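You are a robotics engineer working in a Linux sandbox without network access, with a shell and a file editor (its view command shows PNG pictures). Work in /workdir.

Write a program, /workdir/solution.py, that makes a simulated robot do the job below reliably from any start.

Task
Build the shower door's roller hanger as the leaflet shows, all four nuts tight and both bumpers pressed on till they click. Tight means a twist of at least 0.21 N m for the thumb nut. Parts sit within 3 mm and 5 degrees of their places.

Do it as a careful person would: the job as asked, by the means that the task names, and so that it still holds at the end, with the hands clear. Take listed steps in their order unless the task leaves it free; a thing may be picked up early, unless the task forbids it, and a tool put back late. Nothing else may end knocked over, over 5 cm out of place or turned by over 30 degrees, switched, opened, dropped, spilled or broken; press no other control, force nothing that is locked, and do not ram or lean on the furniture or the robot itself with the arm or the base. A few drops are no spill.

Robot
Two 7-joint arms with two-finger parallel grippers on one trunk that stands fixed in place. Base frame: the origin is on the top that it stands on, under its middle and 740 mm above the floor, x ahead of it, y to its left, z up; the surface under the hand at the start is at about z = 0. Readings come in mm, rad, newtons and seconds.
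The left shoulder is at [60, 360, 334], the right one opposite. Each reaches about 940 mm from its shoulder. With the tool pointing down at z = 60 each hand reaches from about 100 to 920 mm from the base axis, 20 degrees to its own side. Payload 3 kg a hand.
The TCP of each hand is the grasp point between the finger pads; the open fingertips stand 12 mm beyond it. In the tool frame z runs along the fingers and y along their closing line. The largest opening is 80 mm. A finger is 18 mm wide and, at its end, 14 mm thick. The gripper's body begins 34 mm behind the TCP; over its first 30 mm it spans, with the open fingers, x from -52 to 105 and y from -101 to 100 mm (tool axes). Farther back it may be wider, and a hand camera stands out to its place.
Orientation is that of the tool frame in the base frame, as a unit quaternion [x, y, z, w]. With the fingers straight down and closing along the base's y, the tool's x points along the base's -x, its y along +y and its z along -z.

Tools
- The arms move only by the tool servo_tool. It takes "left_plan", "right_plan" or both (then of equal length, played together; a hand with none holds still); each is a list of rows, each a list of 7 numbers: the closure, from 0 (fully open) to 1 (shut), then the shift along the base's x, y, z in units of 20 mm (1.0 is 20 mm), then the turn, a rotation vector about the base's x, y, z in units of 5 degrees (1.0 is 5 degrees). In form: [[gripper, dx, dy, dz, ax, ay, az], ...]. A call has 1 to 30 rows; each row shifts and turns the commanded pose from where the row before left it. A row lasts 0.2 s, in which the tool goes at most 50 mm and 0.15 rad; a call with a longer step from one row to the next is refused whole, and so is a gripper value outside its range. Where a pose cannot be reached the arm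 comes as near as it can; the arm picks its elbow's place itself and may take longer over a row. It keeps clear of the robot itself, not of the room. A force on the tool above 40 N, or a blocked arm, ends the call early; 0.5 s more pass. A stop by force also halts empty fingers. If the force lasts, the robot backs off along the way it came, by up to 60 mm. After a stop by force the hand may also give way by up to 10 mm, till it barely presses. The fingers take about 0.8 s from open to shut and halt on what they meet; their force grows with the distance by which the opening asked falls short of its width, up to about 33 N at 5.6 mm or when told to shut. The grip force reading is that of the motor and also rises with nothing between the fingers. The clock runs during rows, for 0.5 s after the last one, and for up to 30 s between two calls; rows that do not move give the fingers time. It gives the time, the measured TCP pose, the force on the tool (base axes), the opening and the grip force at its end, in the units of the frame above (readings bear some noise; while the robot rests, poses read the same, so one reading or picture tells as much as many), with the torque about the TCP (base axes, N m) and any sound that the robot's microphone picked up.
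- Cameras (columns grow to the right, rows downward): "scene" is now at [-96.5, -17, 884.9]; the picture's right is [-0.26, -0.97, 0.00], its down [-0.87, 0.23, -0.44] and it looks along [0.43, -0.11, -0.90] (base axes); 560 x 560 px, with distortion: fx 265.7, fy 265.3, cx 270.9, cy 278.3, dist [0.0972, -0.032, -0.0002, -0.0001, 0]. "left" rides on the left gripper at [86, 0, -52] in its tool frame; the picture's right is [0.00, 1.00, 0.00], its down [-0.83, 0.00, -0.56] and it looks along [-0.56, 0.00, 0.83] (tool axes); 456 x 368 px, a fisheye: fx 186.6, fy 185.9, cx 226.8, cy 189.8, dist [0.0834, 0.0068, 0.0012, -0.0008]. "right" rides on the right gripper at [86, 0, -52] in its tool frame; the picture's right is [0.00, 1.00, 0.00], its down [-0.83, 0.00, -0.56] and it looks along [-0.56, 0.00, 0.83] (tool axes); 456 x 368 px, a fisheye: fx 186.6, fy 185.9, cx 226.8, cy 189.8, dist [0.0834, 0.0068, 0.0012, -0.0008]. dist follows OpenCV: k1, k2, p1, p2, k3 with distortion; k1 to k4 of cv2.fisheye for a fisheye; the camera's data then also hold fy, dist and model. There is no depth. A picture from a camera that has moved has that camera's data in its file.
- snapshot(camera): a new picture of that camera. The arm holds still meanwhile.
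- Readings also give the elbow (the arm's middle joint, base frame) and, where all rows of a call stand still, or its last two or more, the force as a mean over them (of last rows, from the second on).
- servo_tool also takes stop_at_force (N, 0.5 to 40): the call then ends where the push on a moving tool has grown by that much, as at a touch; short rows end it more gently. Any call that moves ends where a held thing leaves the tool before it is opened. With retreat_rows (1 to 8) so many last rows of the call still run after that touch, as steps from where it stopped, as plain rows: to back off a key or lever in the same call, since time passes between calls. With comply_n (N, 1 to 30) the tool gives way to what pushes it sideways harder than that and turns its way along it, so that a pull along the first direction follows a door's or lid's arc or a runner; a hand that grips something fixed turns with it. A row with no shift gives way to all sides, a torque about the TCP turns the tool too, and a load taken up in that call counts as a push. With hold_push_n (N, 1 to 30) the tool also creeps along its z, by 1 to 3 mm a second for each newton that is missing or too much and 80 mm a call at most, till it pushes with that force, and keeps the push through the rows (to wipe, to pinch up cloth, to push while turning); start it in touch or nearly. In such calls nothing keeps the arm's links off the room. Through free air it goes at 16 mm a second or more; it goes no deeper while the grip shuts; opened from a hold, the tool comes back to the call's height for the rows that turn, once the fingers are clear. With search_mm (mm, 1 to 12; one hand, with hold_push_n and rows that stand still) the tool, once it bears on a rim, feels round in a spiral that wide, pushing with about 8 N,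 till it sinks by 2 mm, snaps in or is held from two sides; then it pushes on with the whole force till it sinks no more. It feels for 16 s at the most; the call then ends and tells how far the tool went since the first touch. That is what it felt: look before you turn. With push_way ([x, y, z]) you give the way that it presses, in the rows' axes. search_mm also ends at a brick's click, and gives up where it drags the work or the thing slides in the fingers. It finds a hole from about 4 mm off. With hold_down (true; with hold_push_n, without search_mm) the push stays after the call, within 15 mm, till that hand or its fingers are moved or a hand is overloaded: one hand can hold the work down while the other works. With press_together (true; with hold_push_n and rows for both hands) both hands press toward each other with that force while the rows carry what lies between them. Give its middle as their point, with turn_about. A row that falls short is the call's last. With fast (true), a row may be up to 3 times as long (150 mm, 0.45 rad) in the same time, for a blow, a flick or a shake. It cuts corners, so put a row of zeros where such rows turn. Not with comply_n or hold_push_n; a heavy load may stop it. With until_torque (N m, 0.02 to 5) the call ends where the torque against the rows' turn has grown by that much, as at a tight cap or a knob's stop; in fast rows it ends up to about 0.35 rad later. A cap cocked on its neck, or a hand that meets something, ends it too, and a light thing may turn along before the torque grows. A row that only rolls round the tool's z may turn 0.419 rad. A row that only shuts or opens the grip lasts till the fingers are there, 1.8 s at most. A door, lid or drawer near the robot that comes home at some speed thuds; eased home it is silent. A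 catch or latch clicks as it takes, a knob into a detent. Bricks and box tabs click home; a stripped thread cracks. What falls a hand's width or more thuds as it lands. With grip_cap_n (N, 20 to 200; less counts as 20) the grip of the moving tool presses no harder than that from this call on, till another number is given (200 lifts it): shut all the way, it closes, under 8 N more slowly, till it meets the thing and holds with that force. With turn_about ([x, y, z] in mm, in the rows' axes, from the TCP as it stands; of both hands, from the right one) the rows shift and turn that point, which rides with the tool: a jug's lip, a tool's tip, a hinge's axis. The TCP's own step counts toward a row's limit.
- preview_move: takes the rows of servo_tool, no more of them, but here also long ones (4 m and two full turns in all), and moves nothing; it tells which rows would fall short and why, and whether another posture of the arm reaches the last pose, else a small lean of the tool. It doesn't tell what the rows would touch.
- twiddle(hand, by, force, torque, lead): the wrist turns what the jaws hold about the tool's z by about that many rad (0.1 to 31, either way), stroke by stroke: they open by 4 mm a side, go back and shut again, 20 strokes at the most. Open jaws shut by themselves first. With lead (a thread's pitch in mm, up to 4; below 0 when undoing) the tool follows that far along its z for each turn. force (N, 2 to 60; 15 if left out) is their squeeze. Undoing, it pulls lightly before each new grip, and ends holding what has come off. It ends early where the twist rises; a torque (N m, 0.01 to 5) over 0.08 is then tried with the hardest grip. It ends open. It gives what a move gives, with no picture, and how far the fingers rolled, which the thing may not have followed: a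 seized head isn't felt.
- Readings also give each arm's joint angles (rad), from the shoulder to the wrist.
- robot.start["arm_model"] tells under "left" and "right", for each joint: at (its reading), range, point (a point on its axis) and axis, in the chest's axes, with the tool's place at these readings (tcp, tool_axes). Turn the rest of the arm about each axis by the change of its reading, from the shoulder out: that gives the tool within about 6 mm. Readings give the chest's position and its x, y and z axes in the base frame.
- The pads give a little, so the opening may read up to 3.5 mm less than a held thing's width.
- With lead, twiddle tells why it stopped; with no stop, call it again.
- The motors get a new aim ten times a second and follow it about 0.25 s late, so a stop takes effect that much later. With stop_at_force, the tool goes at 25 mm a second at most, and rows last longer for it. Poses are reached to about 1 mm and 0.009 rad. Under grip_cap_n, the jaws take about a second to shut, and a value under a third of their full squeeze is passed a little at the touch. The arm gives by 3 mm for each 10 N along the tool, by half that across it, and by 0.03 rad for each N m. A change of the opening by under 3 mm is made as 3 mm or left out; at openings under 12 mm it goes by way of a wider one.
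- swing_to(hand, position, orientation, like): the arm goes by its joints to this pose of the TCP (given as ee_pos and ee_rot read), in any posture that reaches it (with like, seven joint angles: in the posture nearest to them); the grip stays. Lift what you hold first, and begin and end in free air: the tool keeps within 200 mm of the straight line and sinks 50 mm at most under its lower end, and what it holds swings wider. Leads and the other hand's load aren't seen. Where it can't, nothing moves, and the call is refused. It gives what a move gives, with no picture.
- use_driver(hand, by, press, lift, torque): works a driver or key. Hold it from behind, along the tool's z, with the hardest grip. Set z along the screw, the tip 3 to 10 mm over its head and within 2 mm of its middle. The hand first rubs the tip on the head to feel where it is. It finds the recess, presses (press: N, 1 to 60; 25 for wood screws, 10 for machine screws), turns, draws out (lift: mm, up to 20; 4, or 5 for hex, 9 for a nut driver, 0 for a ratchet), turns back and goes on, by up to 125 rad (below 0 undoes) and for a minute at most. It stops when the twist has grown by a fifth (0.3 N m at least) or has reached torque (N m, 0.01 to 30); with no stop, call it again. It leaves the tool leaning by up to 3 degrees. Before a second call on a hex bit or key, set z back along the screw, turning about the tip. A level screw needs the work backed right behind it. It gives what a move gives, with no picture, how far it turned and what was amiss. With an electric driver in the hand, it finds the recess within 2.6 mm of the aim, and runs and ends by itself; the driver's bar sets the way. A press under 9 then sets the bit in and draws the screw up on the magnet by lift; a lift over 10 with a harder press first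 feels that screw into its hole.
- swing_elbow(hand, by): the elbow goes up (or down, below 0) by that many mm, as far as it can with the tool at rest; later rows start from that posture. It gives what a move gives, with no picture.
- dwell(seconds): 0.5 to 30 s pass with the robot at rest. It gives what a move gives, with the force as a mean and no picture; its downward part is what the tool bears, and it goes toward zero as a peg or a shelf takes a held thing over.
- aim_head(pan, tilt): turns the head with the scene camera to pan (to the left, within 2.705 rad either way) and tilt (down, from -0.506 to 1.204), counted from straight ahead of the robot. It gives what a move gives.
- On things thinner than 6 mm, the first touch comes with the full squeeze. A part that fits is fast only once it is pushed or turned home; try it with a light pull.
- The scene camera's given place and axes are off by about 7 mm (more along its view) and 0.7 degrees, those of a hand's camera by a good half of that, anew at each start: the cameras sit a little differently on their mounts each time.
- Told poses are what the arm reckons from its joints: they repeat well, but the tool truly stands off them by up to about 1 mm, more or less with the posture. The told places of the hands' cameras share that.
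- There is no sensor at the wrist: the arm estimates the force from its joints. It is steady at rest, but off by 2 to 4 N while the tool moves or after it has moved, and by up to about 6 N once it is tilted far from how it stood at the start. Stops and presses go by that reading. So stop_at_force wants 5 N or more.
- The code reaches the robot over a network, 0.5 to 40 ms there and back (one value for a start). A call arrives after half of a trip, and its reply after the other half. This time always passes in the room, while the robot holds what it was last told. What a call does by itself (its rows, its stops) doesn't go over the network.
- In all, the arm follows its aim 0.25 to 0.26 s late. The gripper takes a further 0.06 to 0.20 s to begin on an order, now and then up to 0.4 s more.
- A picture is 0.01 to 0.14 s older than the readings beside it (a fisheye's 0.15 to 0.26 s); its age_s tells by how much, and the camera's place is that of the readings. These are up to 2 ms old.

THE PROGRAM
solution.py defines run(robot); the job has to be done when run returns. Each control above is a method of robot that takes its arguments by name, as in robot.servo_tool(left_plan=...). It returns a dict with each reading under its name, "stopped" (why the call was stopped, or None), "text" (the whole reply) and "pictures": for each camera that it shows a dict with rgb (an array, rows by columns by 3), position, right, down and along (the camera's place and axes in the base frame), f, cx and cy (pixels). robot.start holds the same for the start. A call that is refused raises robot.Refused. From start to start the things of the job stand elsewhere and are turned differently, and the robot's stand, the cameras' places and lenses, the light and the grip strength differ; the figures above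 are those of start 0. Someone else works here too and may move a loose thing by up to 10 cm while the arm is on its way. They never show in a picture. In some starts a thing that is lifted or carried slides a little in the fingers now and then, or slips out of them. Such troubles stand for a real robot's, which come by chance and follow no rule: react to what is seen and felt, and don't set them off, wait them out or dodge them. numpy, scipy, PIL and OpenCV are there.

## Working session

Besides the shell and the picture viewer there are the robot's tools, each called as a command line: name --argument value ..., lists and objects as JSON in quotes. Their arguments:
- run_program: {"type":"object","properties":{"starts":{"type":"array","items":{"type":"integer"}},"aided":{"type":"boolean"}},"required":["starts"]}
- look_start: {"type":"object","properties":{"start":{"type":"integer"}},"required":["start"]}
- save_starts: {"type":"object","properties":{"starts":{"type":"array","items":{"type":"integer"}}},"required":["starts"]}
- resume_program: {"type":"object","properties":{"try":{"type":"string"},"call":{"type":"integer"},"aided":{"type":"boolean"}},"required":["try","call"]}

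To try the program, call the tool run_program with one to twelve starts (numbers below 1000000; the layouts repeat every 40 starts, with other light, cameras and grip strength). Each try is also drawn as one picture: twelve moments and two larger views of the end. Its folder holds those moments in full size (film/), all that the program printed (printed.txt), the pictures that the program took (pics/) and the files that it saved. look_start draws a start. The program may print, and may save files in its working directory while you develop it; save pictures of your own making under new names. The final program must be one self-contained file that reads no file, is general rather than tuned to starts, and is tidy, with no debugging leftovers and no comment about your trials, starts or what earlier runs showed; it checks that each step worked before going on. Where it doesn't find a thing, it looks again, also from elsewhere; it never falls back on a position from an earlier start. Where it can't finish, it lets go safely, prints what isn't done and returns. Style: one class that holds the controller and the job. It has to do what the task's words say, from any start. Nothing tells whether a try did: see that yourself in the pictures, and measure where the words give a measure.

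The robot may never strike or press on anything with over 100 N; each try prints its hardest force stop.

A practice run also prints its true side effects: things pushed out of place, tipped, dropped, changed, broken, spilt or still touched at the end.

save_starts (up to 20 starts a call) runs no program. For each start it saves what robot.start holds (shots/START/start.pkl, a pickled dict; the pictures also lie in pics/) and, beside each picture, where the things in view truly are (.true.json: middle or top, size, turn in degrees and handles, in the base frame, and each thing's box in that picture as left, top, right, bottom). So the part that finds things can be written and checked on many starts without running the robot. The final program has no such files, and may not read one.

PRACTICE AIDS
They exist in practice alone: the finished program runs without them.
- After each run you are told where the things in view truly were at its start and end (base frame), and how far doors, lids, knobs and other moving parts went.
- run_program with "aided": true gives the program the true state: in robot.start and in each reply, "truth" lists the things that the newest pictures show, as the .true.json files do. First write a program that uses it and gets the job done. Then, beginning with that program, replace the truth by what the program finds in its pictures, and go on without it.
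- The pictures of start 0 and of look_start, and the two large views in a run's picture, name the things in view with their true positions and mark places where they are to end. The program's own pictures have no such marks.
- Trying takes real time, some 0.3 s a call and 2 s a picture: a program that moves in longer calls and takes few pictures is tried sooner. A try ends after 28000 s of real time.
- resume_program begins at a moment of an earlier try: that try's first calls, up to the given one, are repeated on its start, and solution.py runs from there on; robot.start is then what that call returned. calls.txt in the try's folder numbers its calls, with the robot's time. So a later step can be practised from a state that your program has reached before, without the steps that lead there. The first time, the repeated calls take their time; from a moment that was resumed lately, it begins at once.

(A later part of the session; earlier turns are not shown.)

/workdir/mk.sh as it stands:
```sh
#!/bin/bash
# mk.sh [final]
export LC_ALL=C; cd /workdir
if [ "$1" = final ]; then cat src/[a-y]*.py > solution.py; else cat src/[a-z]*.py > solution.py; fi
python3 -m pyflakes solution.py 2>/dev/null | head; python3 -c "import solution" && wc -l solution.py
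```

```bash
cd /workdir; cat src/d0_look.py
```

```text
    # ------------------------------------------------------------------ looking

    def view_of(self, camera, picture):
        blockers = [np.zeros((0, 4))]
        if camera in HANDS:
            spheres = hand_spheres(self.opening(camera))[:-6]
            blockers.append(np.c_[self.pose(camera)[:3] + spheres[:, :3] @ self.axes(camera).T, spheres[:, 3] + 2])
        view = remounted(make_view(picture, np.vstack(blockers)), self.camera_error[camera])
        view.camera, view.table = camera, self.table_colour.get(camera)
        return view

    def look(self, camera):
        self.call("dwell", seconds=0.5)
        return self.view_of(camera, self.robot.snapshot(camera=camera)["pictures"][camera])

    def look_from(self, hand, place):
        """A view straight down from this place of the hand's camera, or None if the hand cannot get there."""
        poses = self.poses_at(hand, place, np.arange(24) * 15 * DEG, [20 * DEG])
        poses = shifted(poses, -tool_axes(poses) @ CAMERA_AT)
        opening = self.opening(hand) if self.held else 80
        options = self.options(hand, poses[:, None], opening, self.obstacles(), 0.3 * np.abs(poses[:, 3] - self.pose(hand)[3]))
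        return self.look(hand) if options and self.approach(sorted(options, key=lambda option: option.cost)[:4]) else None

    def spot_plate(self, view, centre, reach):
        """Finds the dark plate roughly, anywhere round this centre. The parts that are on it hide some of it."""
        points, colours = top_view(view, centre, reach, 4, PLATE.top)
        dark = np.clip((view.table[0] - colours[..., 0]) / 0.35 - 1.3, -1, 1) * in_sight(view, points)
        boxes = [(0, 0, 56, 120, 0.5), (70, 0, 12, 120, -0.125), (-70, 0, 12, 120, -0.125),
                 (0, 134, 56, 12, -0.125), (0, -134, 56, 12, -0.125)]
        score, (x, y, yaw) = best_pattern(points, dark, boxes, self.plate[3] + np.arange(-90, 90, 3) * DEG)
        found = score > 0.7 - 0.025 * len(self.done)
        if found:
            self.plate = np.array([x, y, 0, yaw])
        return found

    def spot_leaflet(self, view, trust=1.0):
        """Finds the lower edge of the pale leaflet beyond the plate, and keeps the best of all sightings."""
        points, colours = top_view(view, self.on_plate([220, 0, 0]), 400, 4, LEAFLET.foot)
        pale = np.clip((view.table[1] - colours[..., 1]) / 0.06 - 1, -1, 1) * in_sight(view, points)
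        pale[(points - self.plate[:3]) @ heading(self.plate[3]) < 60] = 0
        boxes = [(12, 0, 12, 210, 0.3), (40, 0, 40, 210, 0.2), (-12, 0, 12, 210, -0.3),
                 (25, 230, 25, 15, -0.1), (25, -230, 25, 15, -0.1)]
        score, leaflet = best_pattern(points, pale, boxes, self.plate[3] + np.arange(-15, 16, 1.5) * DEG)
        if trust * score > self.leaflet_score and (score > 0.6 or self.leaflet is None):
            self.leaflet, self.leaflet_score = leaflet, trust * score

    def get_bearings(self):
        """Finds the plate and the leaflet with the head's camera."""
        picture = self.robot.start["pictures"]["scene"]
        for pan in (0.0, 0.5, -0.5, 0.0, None):
            view = self.view_of("scene", picture)
            view.table = np.median(top_view(view, (280, 0), 200, 4, 0)[1], (0, 1))
            if self.spot_plate(view, (300, 0), 600):
                self.to_wall = heading(self.plate[3])[:2]
                return self.spot_leaflet(view, trust=0.7)
            if pan is None:
                raise Mishap("the hanger plate is not to be seen")
            for hand in HANDS:
                self.move(hand, shifted(self.pose(hand), [0, np.sign(self.shoulder(hand)[1]) * 60, 30]))
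            self.call("aim_head", pan=pan, tilt=1.1)
            picture = self.robot.snapshot(camera="scene")["pictures"]["scene"]

    def calibration_options(self, hand, along, turn):
        """Poses that show the plate, best over this spot of its length and with the wrist turned so far."""
        side, options = np.sign(self.shoulder(hand)[1]), []
        for shift in product((0, 70), (0, -70 * side, -140 * side), (0, 70)):
            place = self.on_plate(np.add([0, side * along, 110], shift))
            poses = self.poses_at(hand, place, np.arange(24) * 15 * DEG, np.array([0, -25, 25]) * DEG)
            sight = unit(np.einsum("ni,nij->nj", self.plate[:3] - poses[:, :3], tool_axes(poses)) - CAMERA_AT)
            extra = (6 * np.abs(poses[:, 3] - self.easy_yaw(hand, place) - side * turn) + np.linalg.norm(shift) / 20
                     + 8 * np.abs(poses[:, 4]) + 40 * np.maximum(np.arccos(sight @ CAMERA_LOOKS) - 35 * DEG, 0))
            options += self.options(hand, poses[:, None], 80, self.obstacles(), extra)
        return options

    def calibrate(self, hand):
        """Works out how the hand's camera really sits, from the plate's outline seen with the wrist turned three ways."""
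        views = [self.look(hand) for along, turn in ((70, 1.8), (0, 0.5), (-70, -0.8))
                 if self.approach(self.calibration_options(hand, along, turn))]
        plate = None
        if len(views) > 1:
            border = self.plate[:3] + rim((96, 160), 40, 6)[0] @ turned(self.plate[3]).T
            self.table_colour[hand] = views[0].table = np.median(
                np.vstack([sample(view.colour, project(view, border))[in_sight(view, border)] for view in views]), 0)
            self.spot_plate(views[0], self.plate, 300)
            plate, self.camera_error[hand] = fit_plate(views, self.plate, np.zeros(7), (20, 12, 6, 3, 2), calibrate=True)
        if plate is None:
            raise Mishap(f"the {hand} hand's camera does not make out the plate")
        self.plate = plate

    def measure_plate(self, view):
        """Measures the plate anew, since it is loose; tells whether it was near where it was thought to be."""
        hiding = [spheres_of(self.seated(seat)) for seat in self.done] + ([spheres_of(self.carried())] if self.held else [])
        view = SimpleNamespace(**{**vars(view), "blockers": np.vstack([view.blockers, *hiding])})
        for reaches in ((4, 2), (18, 10, 5, 3, 2)):
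            plate, _ = fit_plate([view], self.plate, self.camera_error[view.camera], reaches)
            if plate is not None:
                self.plate = plate
                return True
        return False

    def find_plate_again(self, hand):
        last_known = self.plate
        for offset in ([0, 0, 300], [-80, 80, 330], [-80, -80, 330]):
            view = self.look_from(hand, self.on_plate(offset))
            if view and self.spot_plate(view, last_known, 280) and self.measure_plate(view):
                return
            self.plate = last_known
        raise Mishap("the hanger plate is not to be seen")

    def ways_to_lie(self, kind):
        """How such a part may lie: its axes, the yaws to try and the height of what it lies on (None: table or plate)."""
        half_turn = np.arange(0, 360 if kind.one_way else 180, 15) * DEG
        if kind.length:
            ways = [(np.eye(3), np.arange(-3, 4) * DEG)]
        else:
            ways = [(np.eye(3), [0.0])] + [(UPSIDE_DOWN, [0.0])] * kind.one_way + [(kind.on_side, half_turn)] * (kind.height > 5)
        usual = [(*ways[-1 if kind is BUMPER else 0], kind.store)]
        return usual + [(*way, None) for way in ways] * (kind.name in self.astray)

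    def parts_in(self, view, kind, centre, reach):
        """The loose parts of this kind that the view shows round this centre."""
        found = []
        taken = [prism_of(self.seated(seat)) for seat in self.done]
        for axes, yaws, floor in self.ways_to_lie(kind):
            height = half_height(kind, axes)
            for x, y, yaw in blobs(view, kind, centre, reach, (floor or 0) + 1.5 * height):
                on_plate = prism_distance(np.array([x, y, 0]), self.plate_prism())[0] < 0
                place = np.array([x, y, height + (PLATE.top * on_plate if floor is None else floor)])
                border = place * [1, 1, 0] + (rim((90, 36), 20, 6)[0] @ turned(yaw).T if kind.length else circle(kind.radius + 14)[0])
                clear = bare(colours_at(view, border)) | (prism_distance(border, self.plate_prism())[:, 0] < 3)
                if (np.linalg.norm(place[:2] - centre[:2]) > reach or not in_sight(view, place[None])[0]
                        or on_plate and floor is not None or clear.mean() < (0.0 if floor else 0.55)
                        or self.room_distance(place) < 0 or prism_distance(place, self.robot_prisms()[0]).min() < 5):
                    continue
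                thing = home_in(view, kind, place, turned(yaw) @ axes, LEVEL, 8 if len(yaws) == 1 else 6, UP, yaws)
                if self.credible(view, thing) and prism_distance(thing.place * [1, 1, 0], taken).min(initial=99) > 6:
                    found.append(thing)
        return found

    @staticmethod
    def credible(view, thing):
        """Whether the colour and the hole bear out what the edges suggest; notes which end of a bumper is the open one."""
        kind = thing.kind
        depth, facing = hole_depth(view, thing)
        thing.distance = np.linalg.norm(thing.place - view.place)
        if kind.blind and abs(facing) > 0.3:
            thing.sure_of_ends = abs(facing) * 150 / thing.distance
            if (depth > 0.4) == (facing > 0):
                thing.axes = thing.axes @ UPSIDE_DOWN
        holed = depth > 0.3 or abs(facing) < 0.5 or kind not in (NUT, ROLLER, BAR)
        whole = in_sight(view, thing.place + kind.points @ thing.axes.T).mean() > 0.8
        return (thing.score > (0.3 if kind is BUSH else 0.44 if kind is WASHER else 0.37) and holed and whole
                and tinted(colours_at(view, skin(thing)), kind).mean() > (0.3 if kind is BUSH else 0.7))

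    def update_map(self, view):
        """Brings the list of loose parts up to date with all that this view shows."""
        centre, reach = (view.place + self.pose(view.camera)[:3]) / 2, min(1.2 * view.place[2] + 60, 330)
        fresh = []
        for kind in KINDS:
            if sum(seat.kind is kind for seat in self.done) + bool(self.held and self.held.kind is kind) < kind.count:
                fresh += self.parts_in(view, kind, centre, reach)
        kept = []
        for thing in sorted(fresh, key=lambda thing: -thing.score - 0.01 * thing.kind.radius):
            if not any(self.overlap(thing, other) for other in kept):
                kept.append(thing)
        for old in self.things:
            new = next((thing for thing in kept if self.overlap(thing, old)), None)
            if new is None:
                patch = skin(old)
                gone = in_sight(view, patch).all() and np.linalg.norm((old.place - centre)[:2]) < reach
                if not (gone and bare(colours_at(view, patch)).mean() > 0.6 > tinted(colours_at(view, patch), old.kind).mean()):
                    kept.append(old)
            elif old.askew or new.distance > 1.3 * old.distance and np.linalg.norm((new.place - old.place)[:2]) < 6:
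                old.axes, old.sure_of_ends = self.surer_ends(old, new)
                kept = [thing for thing in kept if thing is not new] + [old]
            else:
                new.axes, new.sure_of_ends = self.surer_ends(new, old)
        self.things = kept
        spots = np.round(top_view(view, np.round(view.place / 40) * 40, 200, 40, 0)[0].reshape(-1, 3))
        patches = spots[:, None] + np.vstack([circle(15)[0], circle(40)[0]])
        self.bare_spots |= set(map(tuple, spots[(bare(colours_at(view, patches)) & in_sight(view, patches)).mean(1) > 0.9]))

    def seen_again(self, old, view):
        """The nearest part of this one's kind after a close look at it. Bare metal may mirror any colour, so the
        right edges in the right place are enough."""
        self.things = [thing for thing in self.things if thing is not old]
        self.update_map(view)
        if not any(self.overlap(thing, old) for thing in self.things):
            by_edges = home_in(view, old.kind, old.place, old.axes, LEVEL, 5, UP, np.arange(-2, 3) * 4 * DEG)
            self.things += [by_edges] * int(by_edges.score > 0.4)
        return min(self.loose(old.kind), key=lambda thing: np.linalg.norm(thing.place - old.place), default=None)

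    @staticmethod
    def overlap(one, other):
        return min(prism_distance(a.place * [1, 1, 0], prism_of(b))[0] for a, b in ((one, other), (other, one))) < 4

    @staticmethod
    def surer_ends(thing, other):
        """The part's axes, turned end for end if another sighting of it knows better which end is which."""
        agreement = thing.axes[:, 2] @ other.axes[:, 2]
        if other.kind is not thing.kind or thing.kind is BUSH or other.sure_of_ends < thing.sure_of_ends or abs(agreement) < 0.7:
            return thing.axes, thing.sure_of_ends
        return thing.axes if agreement > 0 else thing.axes @ UPSIDE_DOWN, other.sure_of_ends

    def loose(self, kind):
        return [thing for thing in self.things if thing.kind is kind]

    def missing(self, kind):
        return len(self.loose(kind)) + sum(seat.kind is kind for seat in self.done) < kind.count

    def all_found(self):
        return not any(map(self.missing, KINDS))

    def survey(self, hand, centre, enough, height=260, own_side=False, looks=60):
        """Looks down from one place after another, outward from the centre, till enough has been found."""
        x, y = np.mgrid[-160:700:40, -720:721:40]
        unseen = np.c_[x.ravel(), y.ravel(), np.zeros(x.size)]
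        unseen = unseen[(self.room_distance(unseen) > 0) & (prism_distance(unseen, self.robot_prisms()[0]).min(1) > 0)]
        if own_side:
            unseen = unseen[unseen[:, 1] * np.sign(self.shoulder(hand)[1]) > -60]
        places = unseen[(unseen[:, 0] % 80 == 0) & (unseen[:, 1] % 80 == 0)] + UP * height
        places = places[(self.room_distance(places) > 60) & (prism_distance(places, self.robot_prisms()[0]).min(1) > 70)]
        while not enough() and len(places) and looks:
            worth = np.exp(-(np.linalg.norm(unseen[:, :2] - centre[:2], axis=1) / 350) ** 2) + 0.02
            gains = (np.linalg.norm(places[:, None, :2] - unseen[:, :2], axis=-1) < 0.75 * height) @ worth
            if gains.max() < (2.0 if own_side else 0.2):
                break
            place, places = places[gains.argmax()], np.delete(places, gains.argmax(), 0)
            view = self.look_from(hand, place)
            if view:
                looks -= 1
                self.spot_leaflet(view)
                self.update_map(view)
                near = np.linalg.norm(unseen[:, :2] - view.place[:2], axis=1) < 0.9 * height
                unseen = unseen[~(near & in_sight(view, unseen[:, None] + circle(25)[0]).all(1))]

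    def inspect(self, kind, centre):
        """Looks for a lost part from three sides of this place, since it may have come to lie askew."""
        prisms, views = self.obstacles(), []
        for bearing in self.random.uniform(0, TAU) + np.array([0, 120, 240, 60, 180, 300]) * DEG:
            view = len(views) < 3 and self.look_from(min(HANDS, key=self.parked), np.r_[centre[:2], 190] + 80 * heading(bearing))
            if view:
                views.append(view)
                self.update_map(view)
        if len(views) < 2:
            return
        places, axes = guesses(views, kind, centre, prisms, self.random)
        free = np.minimum(self.room_distance(places), prism_distance(places, self.robot_prisms()[0]).min(1)) > 15
        found = fit_freely([left_over(view, kind, prisms) for view in views], kind, places[free], axes[free], prisms, self.random)
        self.note("free fit", kind.name, found.place, found.axes[:, 2], found.score)
        seen_so = any(np.linalg.norm(thing.place - found.place) < 3.5 and abs(thing.axes[:, 2] @ found.axes[:, 2]) > 0.98
                      for thing in self.loose(kind))
        if found.score > (0.29 if self.missing(kind) else 0.35) and not seen_so:
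            self.things = [thing for thing in self.things if not self.overlap(thing, found)] + [found]

    def note_stands(self):
        """The block with the pegs under the washers, and the rest under the strips."""
        for parts, half, top in ((self.loose(WASHER), (55, 20), 8), (self.loose(GASKET) + self.loose(BAR), (60, 30), 12)):
            if len(parts) == 2:
                x, y, _ = parts[0].place - parts[1].place
                self.stands.append(prism((parts[0].place + parts[1].place) / 2, np.arctan2(y, x), half, 0, top))
        self.stands += [prism(thing.place, 0, (0, 0), 8.5, WASHER.store, 8) for thing in self.loose(WASHER)]
```

```bash
cd /workdir; cat src/e0_handle.py
```

```text
    # ------------------------------------------------------------------ taking and moving parts

    def carried(self):
        """The held part in the base frame."""
        hand = self.held.hand
        return make_thing(self.held.kind, self.pose(hand)[:3] + self.axes(hand) @ self.held.place, self.axes(hand) @ self.held.axes)

    def grip_poses(self, hand, thing, yaws, leans):
        """Poses that take the part between the pads; a lying bush is taken past its flange."""
        kind = thing.kind
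        poses = self.poses_at(hand, thing.place, yaws, leans)
        bottom = thing.place[2] - half_height(kind, thing.axes)
        if thing.askew:
            prisms = self.obstacles()
            floor = prisms[beneath(thing, prisms), -1].max(initial=max(bottom - 1.5, 0))
            poses[:, 2] = np.maximum(poses[:, 2], floor + lowest_tcp(poses[:, 4]))
            return poses
        if kind.one_way and not standing(thing):
            poses[across(thing, poses), :3] += (8 if kind is BUSH else -2) * thing.axes[:, 2]
        height = np.where(poses[:, 4] == 0, kind.grip, 0.6 * kind.height) if standing(thing) else kind.radius
        lowest = lowest_tcp(poses[:, 4]) + (3 if kind is BUSH and upright(thing) else -1.7 * (bottom > 10))
        poses[:, 2] = bottom + np.maximum(height, lowest)
        return poses

    def grips(self, hands, thing, leans, straits=False):
        """Ways to grip the part. In straits: any yaw, a narrower opening, with the very fingertips or a strip off its middle."""
        kind = thing.kind
        step = 180 if kind.length else 7.5 if straits else 15 if standing(thing) or thing.askew else 180
        opening = widest(thing) + 8 if straits else min(widest(thing), 2 * kind.radius) + 16
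        options = []
        for hand in hands:
            square = self.grip_poses(hand, thing, yaw_of(thing) + np.arange(0, 360, step) * DEG, leans)
            for off in (0,) if not straits else (0, 15, -15, 30, -30) if kind.length else (0, 4, 8):
                poses = shifted(square, off * (thing.axes[:, 0] if kind.length else hand_side(square)))
                extra = 0.2 * np.abs(poses[:, 3] - self.pose(hand)[3]) + 0.5 * abs(off) + self.lean_cost(thing, poses)
                options += self.options(hand, np.stack([backed(poses, LOOK_BACK), poses], 1), opening,
                                        self.obstacles(around=thing), extra, 8.0 * straits, thing)
        return options

    @staticmethod
    def lean_cost(thing, poses):
        """Parts are best taken from above, unless a lean leaves the wrist room to tip one over that is not upright."""
        from_above, square = 2 * np.abs(poses[:, 4]), across(thing, poses)
        if upright(thing) or thing.askew:
            return from_above + 3 * ~square
        down, up = poses[:, 4] - LEANS[0], LEANS[-1] - poses[:, 4]
        if sided(thing.kind) and not standing(thing):
            toward_top = -tool_axes(poses)[..., 1] @ np.cross(thing.axes[:, 2], UP)
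            short = np.arccos(thing.axes[2, 2]) - np.where(toward_top > 0, down, up)
        else:
            short = TAU / 4 - np.maximum(down, up)
        enough = short < steady_within(thing.kind, standing(thing)) - DEG
        return np.where(square & enough, 6 * short, 20 + from_above + 3 * ~square)

    def drags(self, thing):
        """Ways to draw the part toward a leaning hand, with the shut fingertips on its top."""
        options = []
        for hand in HANDS:
            poses = self.poses_at(hand, np.r_[thing.place[:2], prism_of(thing)[-1]], np.arange(48) * 7.5 * DEG, STEEP_LEANS)
            poses = shifted(by_fingertips(poses), 0.3 * thing.kind.width * standing(thing) * hand_side(poses))
            moves = np.stack([backed(poses, LOOK_BACK), poses, shifted(poses, 45 * hand_side(poses))], 1)
            options += self.options(hand, moves, 0, self.obstacles(around=thing), daring=8.0, thing=thing)
        return options

    def seat_options(self, hand, seat, lean, without=None):
        """Ways to bring a part over its seat and down, best with the plate's near end in view and room to turn."""
        kind, goal = seat.kind, self.seated(seat)
        poses = self.grip_poses(hand, goal, yaw_of(goal) + np.arange(0, 360, 180 if kind.length else 15) * DEG, [lean])
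        moves = np.stack([shifted(poses, UP * (TRAVEL_Z - poses[:, 2:3])), poses], 1)
        hides_end = np.maximum(np.sin(poses[:, 3] - self.plate[3]) * np.sign(seat.middle[1]) - 0.3, 0)
        options = self.options(hand, moves, kind.width + 10, self.obstacles(goal, without),
                               5 * hides_end + 0.2 * np.abs(poses[:, 3] - self.pose(hand)[3]))
        yaws = np.array([option.stops[1, 3] for option in options])
        for option in options if kind is NUT else ():
            option.cost -= 0.7 * np.sum(np.abs(yaws - option.stops[1, 3]) < 0.85)
        return options

    def choose_hands(self, seat):
        """Settles which hands are to serve the seat and with what lean. A nut needs an upright hand with room to turn."""
        for lean in [0.0] if seat.kind is NUT else sorted(LEANS[1:-2], key=abs):
            room = {hand: len(self.seat_options(hand, seat, lean, without=seat.kind)) for hand in HANDS}
            needed = min(max(room.values()), 12 if seat.kind is NUT else 1 if seat.kind.length else 2)
            if needed:
                self.seat_hands, self.seat_lean = [hand for hand in HANDS if room[hand] >= needed], lean
                return
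        raise Mishap(f"no hand reaches the seat of the {seat.name}")

    def plans_to_take(self, things):
        """Lists of options, from the handiest on. A part that has fallen on the plate comes first."""
        on_plate = [thing for thing in things if prism_distance(thing.place * [1, 1, 0], self.plate_prism())[0] < 0]
        for group in (on_plate, things):
            yield [grip for thing in filter(upright, group) for grip in self.grips(self.seat_hands, thing, [self.seat_lean])]
            yield [grip for thing in group for grip in self.grips(HANDS, thing, LEANS)]
            yield [grip for thing in group for grip in self.grips(HANDS, thing, np.union1d(LEANS, STEEP_LEANS), True)]
        yield [drag for thing in things for drag in self.drags(thing)]

    def find(self, kind):
        """The loose parts of this kind. Looks round for one that was lost, and searches the table if none is known."""
        centre = self.last_seen.get(kind.name, self.plate[:3])
        if kind.name in self.last_seen and self.missing(kind):
            self.inspect(kind, centre)
        for height in (230, 290, 190):
            if kind.name in self.astray and not self.loose(kind):
                self.inspect(kind, self.plate[:3])
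            for hand in sorted(HANDS, key=self.parked):
                self.survey(hand, centre, lambda: self.loose(kind), height)
            if self.loose(kind):
                return self.loose(kind)
            self.astray.add(kind.name)
        raise Mishap(f"no {kind.name} is to be seen")

    def pick(self, kind):
        """Grips a part of this kind, after a close look at it, and lifts it."""
        for _ in range(8):
            option = next(filter(None, map(self.approach, self.plans_to_take(self.find(kind)))), None)
            if option is None:
                self.things = [thing for thing in self.things if thing.kind is not kind]
                raise Mishap(f"no {kind.name} can be reached")
            hand, old = option.hand, option.thing
            thing = old if old.askew else self.seen_again(old, self.look(hand))
            if thing is None or np.linalg.norm(thing.place - old.place) > 8:
                self.things = [other for other in self.things if not self.overlap(other, old)]
                self.lose(kind, old.place)
                continue
            thing.axes, thing.sure_of_ends = self.surer_ends(thing, old)
            turn = 0.0 if standing(thing) and not kind.length else wrap(yaw_of(thing) - yaw_of(old), TAU / 2)
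            if abs(turn) > 0.25 or thing.axes[:, 2] @ old.axes[:, 2] < 0.7:
                continue
            if option.opening:
                self.seize(hand, thing, option.stops[1] + np.r_[thing.place - old.place, turn, 0])
                return self.lift(hand)
            self.drag(hand, thing, *shifted(option.stops[1:], thing.place - old.place))
        raise Mishap(f"the {kind.name} is not where it was seen")

    def lose(self, kind, place):
        """From now on a part of this kind may lie any way up; it is to be looked for round this place first."""
        self.astray.add(kind.name)
        self.last_seen[kind.name] = place

    def settle(self, hand, goal):
        """Brings the tool to the goal as closely as the arm can."""
        for _ in range(3):
            error = self.pose(hand) - goal
            if np.linalg.norm(error[:2]) < 0.3 and abs(error[2]) < 0.6 and np.abs(error[3:]).max() < 0.006:
                break
            self.move(hand, goal, still=1)

    def drag(self, hand, thing, start, end):
        self.move(hand, shifted(start, 8 * UP), step=20)
        self.glide(hand, shifted(start, -3 * UP), step=2, stop_at_force=6)
        pressing = shifted(self.pose(hand), -1.5 * UP)
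        self.glide(hand, pressing, shifted(pressing, end[:3] - start[:3]), step=5)
        self.move(hand, shifted(self.pose(hand), 8 * UP), backed(end, LOOK_BACK), step=15)
        self.things = [other for other in self.things if other is not thing]
        self.lose(thing.kind, thing.place)
        self.update_map(self.look(hand))

    def seize(self, hand, thing, pose):
        kind = thing.kind
        square = across(thing, pose)
        least = max((kind.width if square and not thing.askew else min(kind.width, kind.height)) - 5, 1)
        self.move(hand, backed(pose, 28), step=20)
        self.settle(hand, backed(pose, 28))
        for _ in range(2):
            if not self.glide(hand, pose, step=4, stop_at_force=8)["stopped"]:
                break
        self.things = [other for other in self.things if other is not thing]
        if np.linalg.norm(self.pose(hand)[:3] - pose[:3]) > 3:
            self.lose(kind, thing.place)
            raise Mishap(f"the fingers do not get down round the {kind.name}")
        self.grip(hand, 0)
        if not least < self.opening(hand) < max(widest(thing), kind.width) + 2:
            self.lose(kind, thing.place)
            raise Mishap(f"the fingers did not close on the {kind.name}")
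        place = (thing.place - self.pose(hand)[:3]) @ self.axes(hand) * [1, 0, 1]
        axes = self.axes(hand).T @ thing.axes
        self.held = SimpleNamespace(kind=kind, hand=hand, place=place, least=least, doubtful=thing.askew,
                                    axes=tipped(np.arctan2(axes[0, 2], axes[2, 2])) if square else axes)

    def lift(self, hand):
        clear = shifted(self.pose(hand), 14 * UP)
        self.move(hand, clear, raised(clear, TRAVEL_Z), step=20)

    def check_hold(self, view):
        """Makes sure that the part has not tipped between the fingers."""
        part, axes = self.carried(), self.axes(self.held.hand)
        straight, best = (home_in(view, part.kind, part.place, part.axes, axes.T[::2], 4, axes[:, 1], angles)
                          for angles in ([0.0], np.arange(-45, 46, 5) * DEG))
        self.note("hold", straight.score, best.score)
        if best.score > max(straight.score + 0.18, 0.4):
            self.held.axes, self.held.doubtful = axes.T @ best.axes, True
            raise Mishap(f"the {part.kind.name} has tipped between the fingers")

    def held_tilt(self, leans):
        """The angle between the held part's bore and the vertical, for each of these leans."""
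        upward = tool_axes(np.c_[np.zeros((len(leans), 4)), leans])[:, 2] @ self.held.axes[:, 2]
        return np.arccos(np.clip(upward if sided(self.held.kind) else np.abs(upward), -1, 1))

    def room_round(self, thing):
        """The gap between the part's outline and all else; none where the table was not seen to be bare."""
        line = spheres_of(thing)[:, :3] * [1, 1, 0]
        known = set(map(tuple, np.round(line / 40) * 40)) <= self.bare_spots
        return known * min(prism_distance(line, self.obstacles()).min(), self.room_distance(line).min() - 30) - thing.kind.radius

    def free_spots(self, hand):
        """Bare places on the table before the robot with room round them, the handiest first."""
        spots = np.array([spot for spot in self.bare_spots if spot[0] > self.shoulder(hand)[0]])
        room = np.minimum.reduce([prism_distance(spots, self.obstacles()).min(1), self.room_distance(spots) - 50,
                                  prism_distance(spots, self.robot_prisms()[0]).min(1) - 70])
        strain = {either: np.maximum(np.abs(np.linalg.norm((spots - self.shoulder(either))[:, :2], axis=1) - 470) - 120, 0)
                  for either in HANDS}
        costs = (np.maximum(80 - room, 0) + strain[hand] / 2 + np.min([strain[either] for either in self.seat_hands], 0)
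                 + np.linalg.norm(spots - self.pose(hand)[:3], axis=1) / 20 + np.linalg.norm(spots - self.plate[:3], axis=1) / 15)
        return spots[room > 30][np.argsort(costs[room > 30])]

    def resting_options(self, spot):
        """Ways to set the held part down here: upright if the wrist can tip it so far, else on its side or other end."""
        held, options = self.held, []
        leans = np.linspace(LEANS[0], LEANS[-1], 42)
        for quarters in range(1 if held.kind.length else 3 if sided(held.kind) else 2):
            misses = np.abs(self.held_tilt(leans) - quarters * TAU / 4)
            best = np.argmin(misses + 0.05 * np.abs(leans))
            steady = misses[best] < steady_within(held.kind, quarters == 1)
            if steady or held.doubtful:
                poses = self.poses_at(held.hand, spot, np.arange(12) * 30 * DEG, [leans[best]])
                axes = tool_axes(poses)
                poses = shifted(poses, UP * half_height(held.kind, axes @ held.axes)[:, None] - axes @ held.place)
                poses[:, 2] = np.maximum(poses[:, 2], lowest_tcp(poses[:, 4]))
                extra = 30 * quarters + 90 * (not steady) + 0.2 * np.abs(poses[:, 3] - self.pose(held.hand)[3])
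                options += self.options(held.hand, np.stack([shifted(poses, 45 * UP), poses], 1),
                                        self.opening(held.hand) + 16, self.obstacles(), extra)
        for option in options:
            axes = tool_axes(option.stops[1]) @ held.axes
            option.thing = make_thing(held.kind, spot + UP * half_height(held.kind, axes), axes)
        return [option for option in options if self.room_round(option.thing) > 16]

    def handy_resting_options(self):
        """Ways to set the held part down, weighed by how well it can be taken from there for its seat or to tip it."""
        options = []
        usable = filter(None, map(self.resting_options, self.free_spots(self.held.hand)))
        for rank, options_there in enumerate(islice(usable, 14)):
            for option in options_there:
                option.cost += 0.2 * rank
                options.append(option)
        weighed, good = [], 0
        for option in sorted(options, key=lambda option: option.cost):
            hands, leans = (self.seat_hands, [self.seat_lean]) if upright(option.thing) else (HANDS, STEEP_LEANS[:-1])
            again = np.mean(sorted([grip.cost for grip in self.grips(hands, option.thing, leans)] + [25, 25])[:2])
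            option.cost += again
            weighed.append(option)
            good += again < 10
            if good == 6 or len(weighed) == 80:
                break
        return weighed

    def set_down(self):
        """Puts the held part on a free spot where it is easy to take again."""
        hand, kind = self.held.hand, self.held.kind
        for _ in range(4):
            option = self.approach(self.handy_resting_options())
            if option is None:
                break
            view = self.look(hand)
            view.blockers = np.vstack([view.blockers, spheres_of(self.carried())])
            self.update_map(view)
            if self.room_round(option.thing) < 12:
                continue
            self.move(hand, shifted(option.stops[1], 16 * UP), step=20)
            self.glide(hand, option.stops[1], step=3, stop_at_force=6)
            on_edge = self.opening(hand) < kind.width - 10 and kind.height < kind.width / 2
            self.release(16)
            if on_edge:
                self.topple(hand, kind)
            self.move(hand, backed(self.pose(hand), LOOK_BACK), step=15)
            self.lose(kind, option.thing.place)
            if kind is NUT and not on_edge:
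                option.thing.sure_of_ends = 1.0
                self.things.append(option.thing)
            self.update_map(self.look(hand))
            return
        raise Mishap(f"there is no free spot for the {kind.name}")

    def topple(self, hand, kind):
        """Pushes over the flat part that stands on its edge between the open fingers."""
        high = self.pose(hand)
        high[2] = 0.65 * kind.width + lowest_tcp(high[4])
        self.glide(hand, high, shifted(high, (8 + kind.width / 2) * tool_axes(high)[:, 1]), step=5, stop_at_force=10)

    def release(self, wider):
        hand, self.held = self.held.hand, None
        self.grip(hand, self.opening(hand) + wider)

    def take(self, kind):
        """Gets a part into a hand as its seat needs it; first sets it down elsewhere, or tips it over, if need be."""
        for _ in range(6):
            if not self.held:
                self.pick(kind)
            if self.held.hand in self.seat_hands and self.held_tilt([self.seat_lean])[0] < 3 * DEG and not self.held.doubtful:
                return
            self.set_down()
        raise Mishap(f"the {kind.name} cannot be taken upright")
```

```bash
cd /workdir; cat src/f0_job.py src/y0_run.py; cd tmp; cat smoke.py; (time python3 smoke.py 5) 2>&1 | tail -20
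```

```text
    # ------------------------------------------------------------------ the job

    def over_seat(self, seat, pose):
        """The pose, corrected so that the held part is just where it is to sit."""
        goal = self.seated(seat)
        pose = np.array(pose)
        if seat.kind.length:
            pose[3] += wrap(yaw_of(goal) - pose[3], TAU / 2)
        pose[:3] = goal.place - tool_axes(pose) @ self.held.place
        return pose

    def face_seat(self, seat, hands):
        """Brings a hand over the seat and measures the plate from there, or else from higher up.
        Returns the option taken and the view."""
        just_found = False
        for _ in range(3):
            option = self.approach([option for hand in hands for option in self.seat_options(hand, seat, self.seat_lean)])
            if option is None:
                raise Mishap(f"the hand does not get to the seat of the {seat.name}")
            view, expected = self.look(option.hand), self.seated(seat).place
            if self.held:
                self.check_hold(view)
            if not (self.measure_plate(view) or just_found):
                self.find_plate_again(option.hand)
                just_found = True
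            elif np.linalg.norm(self.seated(seat).place - expected) < 8:
                return option, view
        raise Mishap("the hanger plate is not where it was seen")

    def lower(self, seat, pose):
        """Lowers the held part over its stud. If it lands on the stud's end it was well off, if on the shoulder under
        the thread only a little: each try goes to where the stud most likely is after the tries before."""
        hand, kind = self.held.hand, seat.kind
        entered = seat.on_end - 2.2 if kind is NUT else 5 if kind is BUMPER else 8.5
        last = 1.5 if kind.length else 0.5
        offsets = np.mgrid[-3:3.1:0.2, -3:3.1:0.2, 0:1].reshape(3, -1).T
        apart = np.linalg.norm(offsets[:, None] - offsets, axis=-1)
        slides_on, meets_end = np.interp(apart, [0.3, 0.9], [0.92, 0]), np.interp(apart, [0.9, 1.7], [0.04, 0.92])
        odds = np.exp(-np.sum((offsets - [0.2, 0, 0]) ** 2, 1) / 2)
        for _ in range(18):
            best = np.argmax(slides_on @ odds)
            aim = shifted(pose, turned(pose[3]) @ offsets[best])
            self.glide(hand, shifted(aim, UP * (seat.on_end + 4)), step=15)
            self.settle(hand, shifted(aim, UP * (seat.on_end + 4)))
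            self.glide(hand, shifted(aim, last * UP), step=3, stop_at_force=11 if kind is BUMPER else 6)
            height = self.pose(hand)[2] - pose[2]
            self.note("lower", seat.name, offsets[best, 0], offsets[best, 1], height, seat.on_end)
            if kind is NUT and height < 3:
                self.held.axes = self.held.axes @ UPSIDE_DOWN
                raise Mishap("the nut does not catch the thread, it is upside down")
            if height < entered:
                if kind is not NUT and height > last + 1.5:
                    self.glide(hand, shifted(aim, last * UP), step=1.5, stop_at_force=10)
                return aim
            odds *= 1 - slides_on[best]
            if seat.on_end > THREAD + 5:
                odds *= meets_end[best] if height > seat.on_end - 6 else 1 - meets_end[best]
        self.held.doubtful = True
        raise Mishap(f"the {seat.name} does not go on")

    def push(self, hand, pose, force):
        """Pushes down toward this pose till the force has grown by so much; tells whether something clicked."""
        reply = self.glide(hand, shifted(pose, -force / 2.5 * UP), step=1.5, stop_at_force=force)
        self.note("push", force, self.pose(hand)[2] - pose[2], reply.get("heard"))
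        return any(sound in reply["text"] for sound in ("snap", "click"))

    def press_home(self, hand, seat, pose):
        """Presses the bumper on in the grip and then, if it has not clicked, with the shut fingertips on its top."""
        if self.push(hand, pose, 25):
            return
        on_top = by_fingertips(np.r_[self.seated(seat).place + UP * BUMPER.height / 2, pose[3:]])
        self.grip(hand, BUMPER.width + 10)
        self.move(hand, shifted(pose, UP * (seat.on_end + 22)), shifted(on_top, UP * (seat.on_end + 6)), step=15)
        self.grip(hand, 0)
        if not self.push(hand, on_top, 34) and self.pose(hand)[2] - on_top[2] > 1:
            raise Mishap(f"the {seat.name} did not click")

    def turning_range(self, hand, pose, seat):
        """The widest span of yaws, round this pose's, through which the hand can turn over the seat."""
        steps = np.arange(-28, 29)
        poses = pose + np.outer(0.2 * steps, [0, 0, 0, 1, 0])
        costs = self.costs(hand, poses[:, None], NUT.width + 8, self.obstacles(around=self.seated(seat)), daring=5.0)
        blocked = steps[np.isinf(costs) | (np.abs(poses[:, 3] - self.easy_yaw(hand, pose)) > 2.55)]
        low, high = blocked[blocked < 0].max(initial=-29) + 1, blocked[blocked > 0].min(initial=29) - 1
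        if high - low < 4:
            raise Mishap(f"there is no room to turn the {seat.name}")
        return pose[3] + 0.2 * low, pose[3] + 0.2 * high

    def roll(self, hand, start, end):
        """Turns the tool about its own axis as from one pose to the other, and returns how far it turned."""
        before = self.pose(hand)[3]
        count = max(1, int(np.ceil(abs(end[3] - start[3]) / 0.4)))
        self.play(hand, self.rows_through(hand, np.linspace(start, end, count + 1)[1:], start))
        return abs(self.pose(hand)[3] - before)

    def screw_down(self, hand, seat, pose):
        """Turns the nut clockwise in long strokes, following its thread, till it stands the twist that makes it tight."""
        low, high = self.turning_range(hand, pose, seat)
        start, turn = self.pose(hand)[2], 0.0
        due = max(start - pose[2], 0) / PITCH * TAU + 3

        def at(yaw, turn):
            return np.r_[pose[:2], max(start - turn * PITCH / TAU, pose[2]), yaw, pose[4]]

        def wind_to(yaw):
            """Turns the open fingers round the nut, keeping them centred on it."""
            now = self.pose(hand)[3]
            if np.linalg.norm(self.pose(hand)[:3] - at(now, turn)[:3]) > 2:
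                self.settle(hand, at(now, turn))
            self.roll(hand, at(now, turn), at(yaw, turn))
            if np.linalg.norm(self.pose(hand)[:3] - at(yaw, turn)[:3]) > 1:
                self.settle(hand, at(yaw, turn))

        while turn < due + 20 and self.opening(hand) > NUT.width - 5:
            yaw = self.pose(hand)[3]
            stroke = min(max(due - turn, 2), max(yaw - low, 0))
            turn += max(self.roll(hand, at(yaw, turn), at(yaw - stroke, turn + stroke)), 0.1)
            self.note("stroke", stroke, turn, due, self.pose(hand)[:3] - pose[:3], self.reading[hand + "_wrist_force"])
            self.grip(hand, NUT.width + 10)
            if turn > due - 0.2:
                wind_to(np.clip(self.pose(hand)[3], min(low + 1.2, high), max(high - 0.5, low + 0.6)))
                reply = self.call("twiddle", hand=hand, by=0.6, force=60, torque=TIGHT, lead=PITCH)
                self.note("twiddle", reply["stopped"], reply.get("fingers rolled"), reply.get("strokes"), self.pose(hand)[:3] - pose[:3])
                self.set_opening(hand, self.opening(hand))
                if "torque asked" in (reply["stopped"] or ""):
                    return
            wind_to(min(high, low + max(due - turn, 2)))
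            self.grip(hand, 0)
        raise Mishap(f"the {seat.name} does not tighten")

    def height_on_stud(self, seat, view):
        """How far above its seat the view shows the part on its stud, or None if it shows no such part there."""
        part = self.seated(seat)
        offsets = np.mgrid[-0.8:0.9:0.8, -0.8:0.9:0.8, -1:seat.on_end + 1:0.5].reshape(3, -1).T
        scores = edge_match(view, seat.kind, part.place + offsets, part.axes) - (0.01 if seat.kind.length else 0.002) * offsets[:, 2]
        part.place = part.place + offsets[scores.argmax()]
        tint = tinted(colours_at(view, skin(part)), seat.kind).mean()
        self.note("on stud", seat.name, scores.max(), offsets[scores.argmax()], tint)
        return offsets[scores.argmax(), 2] if scores.max() + 0.1 * tint > seat.least_match else None

    def fasten(self, seat, pose):
        """Takes the held part, which is on its stud, all the way home, lets go of it and makes sure that it sits there."""
        hand, self.held = self.held.hand, None
        if seat.kind is NUT:
            self.screw_down(hand, seat, pose)
        elif seat.kind is BUMPER:
            self.press_home(hand, seat, pose)
        if 3 < self.opening(hand) < seat.kind.width + 5:
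            self.grip(hand, seat.kind.width + 9)
        self.move(hand, shifted(self.pose(hand), UP * (TRAVEL_Z - self.pose(hand)[2])), step=20)
        view = self.look(hand)
        self.measure_plate(view)
        height = self.height_on_stud(seat, view)
        if height is None or height > SEEN_SEATED:
            raise Mishap(f"the {seat.name} is not seen in its seat")

    def resume(self, seat):
        """After a mishap the part may be on its stud already: finishes it if so, and tells whether it was."""
        for _ in range(2):
            option, view = self.face_seat(seat, self.seat_hands)
            height, part = self.height_on_stud(seat, view), self.seated(seat)
            if height is None:
                continue
            if height > SEEN_SEATED or seat.kind in (NUT, BUMPER):
                pose = self.grip_poses(option.hand, part, option.stops[1, 3:4], [self.seat_lean])[0]
                part.place = part.place + UP * height
                self.seize(option.hand, part, shifted(pose, UP * height))
                if seat.kind not in (NUT, BUMPER):
                    self.glide(option.hand, shifted(pose, UP), step=1.5, stop_at_force=10)
                self.fasten(seat, pose)
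            return True
        self.begun = None
        self.lose(seat.kind, self.seated(seat).place)
        return False

    def mount(self, seat):
        self.choose_hands(seat)
        if self.begun is seat and not self.held and self.resume(seat):
            return
        self.take(seat.kind)
        option, _ = self.face_seat(seat, [self.held.hand])
        self.begun = seat
        self.fasten(seat, self.lower(seat, self.over_seat(seat, option.stops[1])))

    def recover(self):
        """After a mishap: opens the fingers that carry nothing and lifts the hands clear."""
        for hand in HANDS:
            if not (self.held and self.held.hand == hand) and self.opening(hand) < 60:
                self.grip(hand, self.opening(hand) + 10)
            if self.pose(hand)[2] < TRAVEL_Z - 5:
                self.lift(hand)

    def persist(self, step, *arguments):
        """Tries a step, and again after each mishap as long as that seems safe."""
        for hand in HANDS:
            self.visited[hand].clear()
        for attempt in range(10):
            try:
                if attempt:
                    self.recover()
                return step(*arguments)
            except (Mishap, self.robot.Refused) as mishap:
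                print(f"Trouble: {mishap}.")
                if self.knocks > 4:
                    break
        raise Mishap("a step failed again and again")

    def withdraw(self):
        """Puts down what a hand still holds and takes both hands out of the way."""
        if self.held:
            hand = self.held.hand
            try:
                self.set_down()
            except Mishap:
                if self.held:
                    self.glide(hand, self.pose(hand) * [1, 1, 0, 1, 1], step=5, stop_at_force=6)
                    self.release(12)
        self.recover()
        for hand in HANDS:
            self.park(hand)

    def build(self):
        try:
            for hand in HANDS:
                self.move(hand, raised(self.pose(hand), LEAFLET.top + 70))
            self.get_bearings()
            self.choose_park_poses()
            for hand in HANDS:
                self.persist(self.calibrate, hand)
                self.persist(self.survey, hand, self.plate[:3], self.all_found, 260, True)
            self.note_stands()
            for seat in SEATS:
                self.persist(self.mount, seat)
                self.done.append(seat)
            print("The roller hanger is built.")
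        except (Mishap, self.robot.Refused) as mishap:
            print(f"Giving up: {mishap}. Not done: " + ", ".join(seat.name for seat in SEATS[len(self.done):]) + ".")
        if self.park_poses:
            try:
                self.withdraw()
            except (Mishap, self.robot.Refused) as mishap:
                print(f"The hands are not out of the way: {mishap}.")

    def note(self, *words):
        pass


def run(robot):
    HangerBuilder(robot).build()
from lay import *
import sys
for i in map(int,sys.argv[1:]):
    b=layout(i); print('== layout',i,'plate',b.plate, 'yaw',b.plate[3]/DEG)
    for seat in SEATS:
        t0=time.process_time()
        try: b.choose_hands(seat)
        except Mishap as e: print('  ',seat.name,e); continue
        t1=time.process_time()
        things=b.loose(seat.kind)
        opt=None
        for n,plan in enumerate(b.plans_to_take(things)):
            if plan: opt=min(plan,key=lambda o:o.cost); break
        t2=time.process_time()
        if opt is None: print('  ',seat.name,'NO PLAN',[t.place for t in things]); b.done.append(seat); continue
        r=next(b.routes(opt.hand,opt.stops[0],opt.opening,False),None)
        print('  %-28s'%seat.name,b.seat_hands,round(b.seat_lean/DEG),'plan',n,opt.hand,opt.thing.place,(opt.stops[1,3:]/DEG).round(),'cost %.1f'%opt.cost,'route',None if r is None else len(r),'cpu %.1f %.1f %.1f'%(t1-t0,t2-t1,time.process_time()-t2))
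        b.things=[t for t in b.things if t is not opt.thing]
        if n>3 and opt.opening:
            th=opt.thing; ax=tool_axes(opt.stops[1]); axes=ax.T@th.axes
            b.held=SimpleNamespace(kind=th.kind,hand=opt.hand,place=(th.place-opt.stops[1,:3])@ax*[1,0,1],least=0,doubtful=False,axes=tipped(np.arctan2(axes[0,2],axes[2,2])) if across(th,opt.stops[1]) else axes)
            x,y=np.mgrid[120:500:40,-400:401:40]; b.bare_spots=set(zip(x.ravel()*1.,y.ravel()*1.,0.*x.ravel()))
            b.reading[opt.hand+'_gripper_width']=th.kind.width
            t3=time.process_time(); o=b.handy_resting_options(); 
            if o:
                k=min(o,key=lambda o:o.cost); print('        rest',len(o),k.thing.place,'upright',upright(k.thing),(k.stops[1,3:]/DEG).round(),'cost %.1f cpu %.1f'%(k.cost,time.process_time()-t3))
            else: print('        NO REST')
            b.held=None
        b.done.append(seat)
  left washer (axle stud)      ['left', 'right'] 0 plan 3 right [437. 198.  21.] [-29.   0.] cost 1.3 route 5 cpu 0.0 0.1 0.1
  right washer (axle stud)     ['left', 'right'] 0 plan 3 right [421. 256.  21.] [-29.   0.] cost 1.3 route 5 cpu 0.0 0.0 0.1
  left nut (axle stud)         ['left', 'right'] 0 plan 3 left [200.  -7.   6.] [-65.   0.] cost 2.1 route 3 cpu 0.0 0.1 0.0
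  right nut (axle stud)        ['left', 'right'] 0 plan 3 left [ 145. -221.    6.] [-115.    0.] cost 5.1 route 3 cpu 0.0 0.1 0.0
  gasket (clamp studs)         ['left', 'right'] 0 plan 3 left [ 361. -254.   14.] [-70.   0.] cost 1.3 route 3 cpu 0.0 0.0 0.1
  left sleeve (clamp studs)    ['left', 'right'] 0 plan 3 left [453.  50.   5.] [-8.  0.] cost 1.2 route 3 cpu 0.0 0.1 0.0
  right sleeve (clamp studs)   ['left', 'right'] 0 plan 3 right [197.  99.   5.] [-11.   0.] cost 1.3 route 3 cpu 0.0 0.0 0.0
  clamp bar (clamp studs)      ['left', 'right'] 0 plan 3 left [ 427. -230.   15.] [-70.   0.] cost 1.3 route 5 cpu 0.0 0.0 0.1
  left nut (clamp studs)       ['left', 'right'] 0 plan 4 left [ 264. -341.    6.] [43. 30.] cost 2.4 route 5 cpu 0.0 0.4 0.1
        rest 6 [440. 400.   6.] upright True [60. 30.] cost 3.1 cpu 0.3
  right nut (clamp studs)      ['left', 'right'] 0 plan 4 left [ 157. -286.    6.] [-145.  -32.] cost 10.7 route 3 cpu 0.0 0.2 0.1
        rest 6 [480. 400.   6.] upright True [-60. -32.] cost 4.9 cpu 0.5
  left bumper                  ['left', 'right'] 0 plan 4 left [ 372. -356.    9.] [-56. -25.] cost 3.2 route 3 cpu 0.0 0.0 0.1
        rest 6 [480.   360.    13.18] upright True [90. 50.] cost 3.4 cpu 0.5
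  right bumper                 ['left', 'right'] 0 plan 4 left [ 503. -108.    9.] [-130.   42.] cost 5.2 route 5 cpu 0.0 0.0 0.1
        rest 6 [480.   400.    13.27] upright True [-60. -32.] cost 5.0 cpu 0.5

real	0m4.760s
user	0m4.699s
sys	0m0.194s
```

```bash
cd /workdir; rm -rf tmp/src_027; cp -r src tmp/src_027; ./mk.sh
```

```text
1868 solution.py
```

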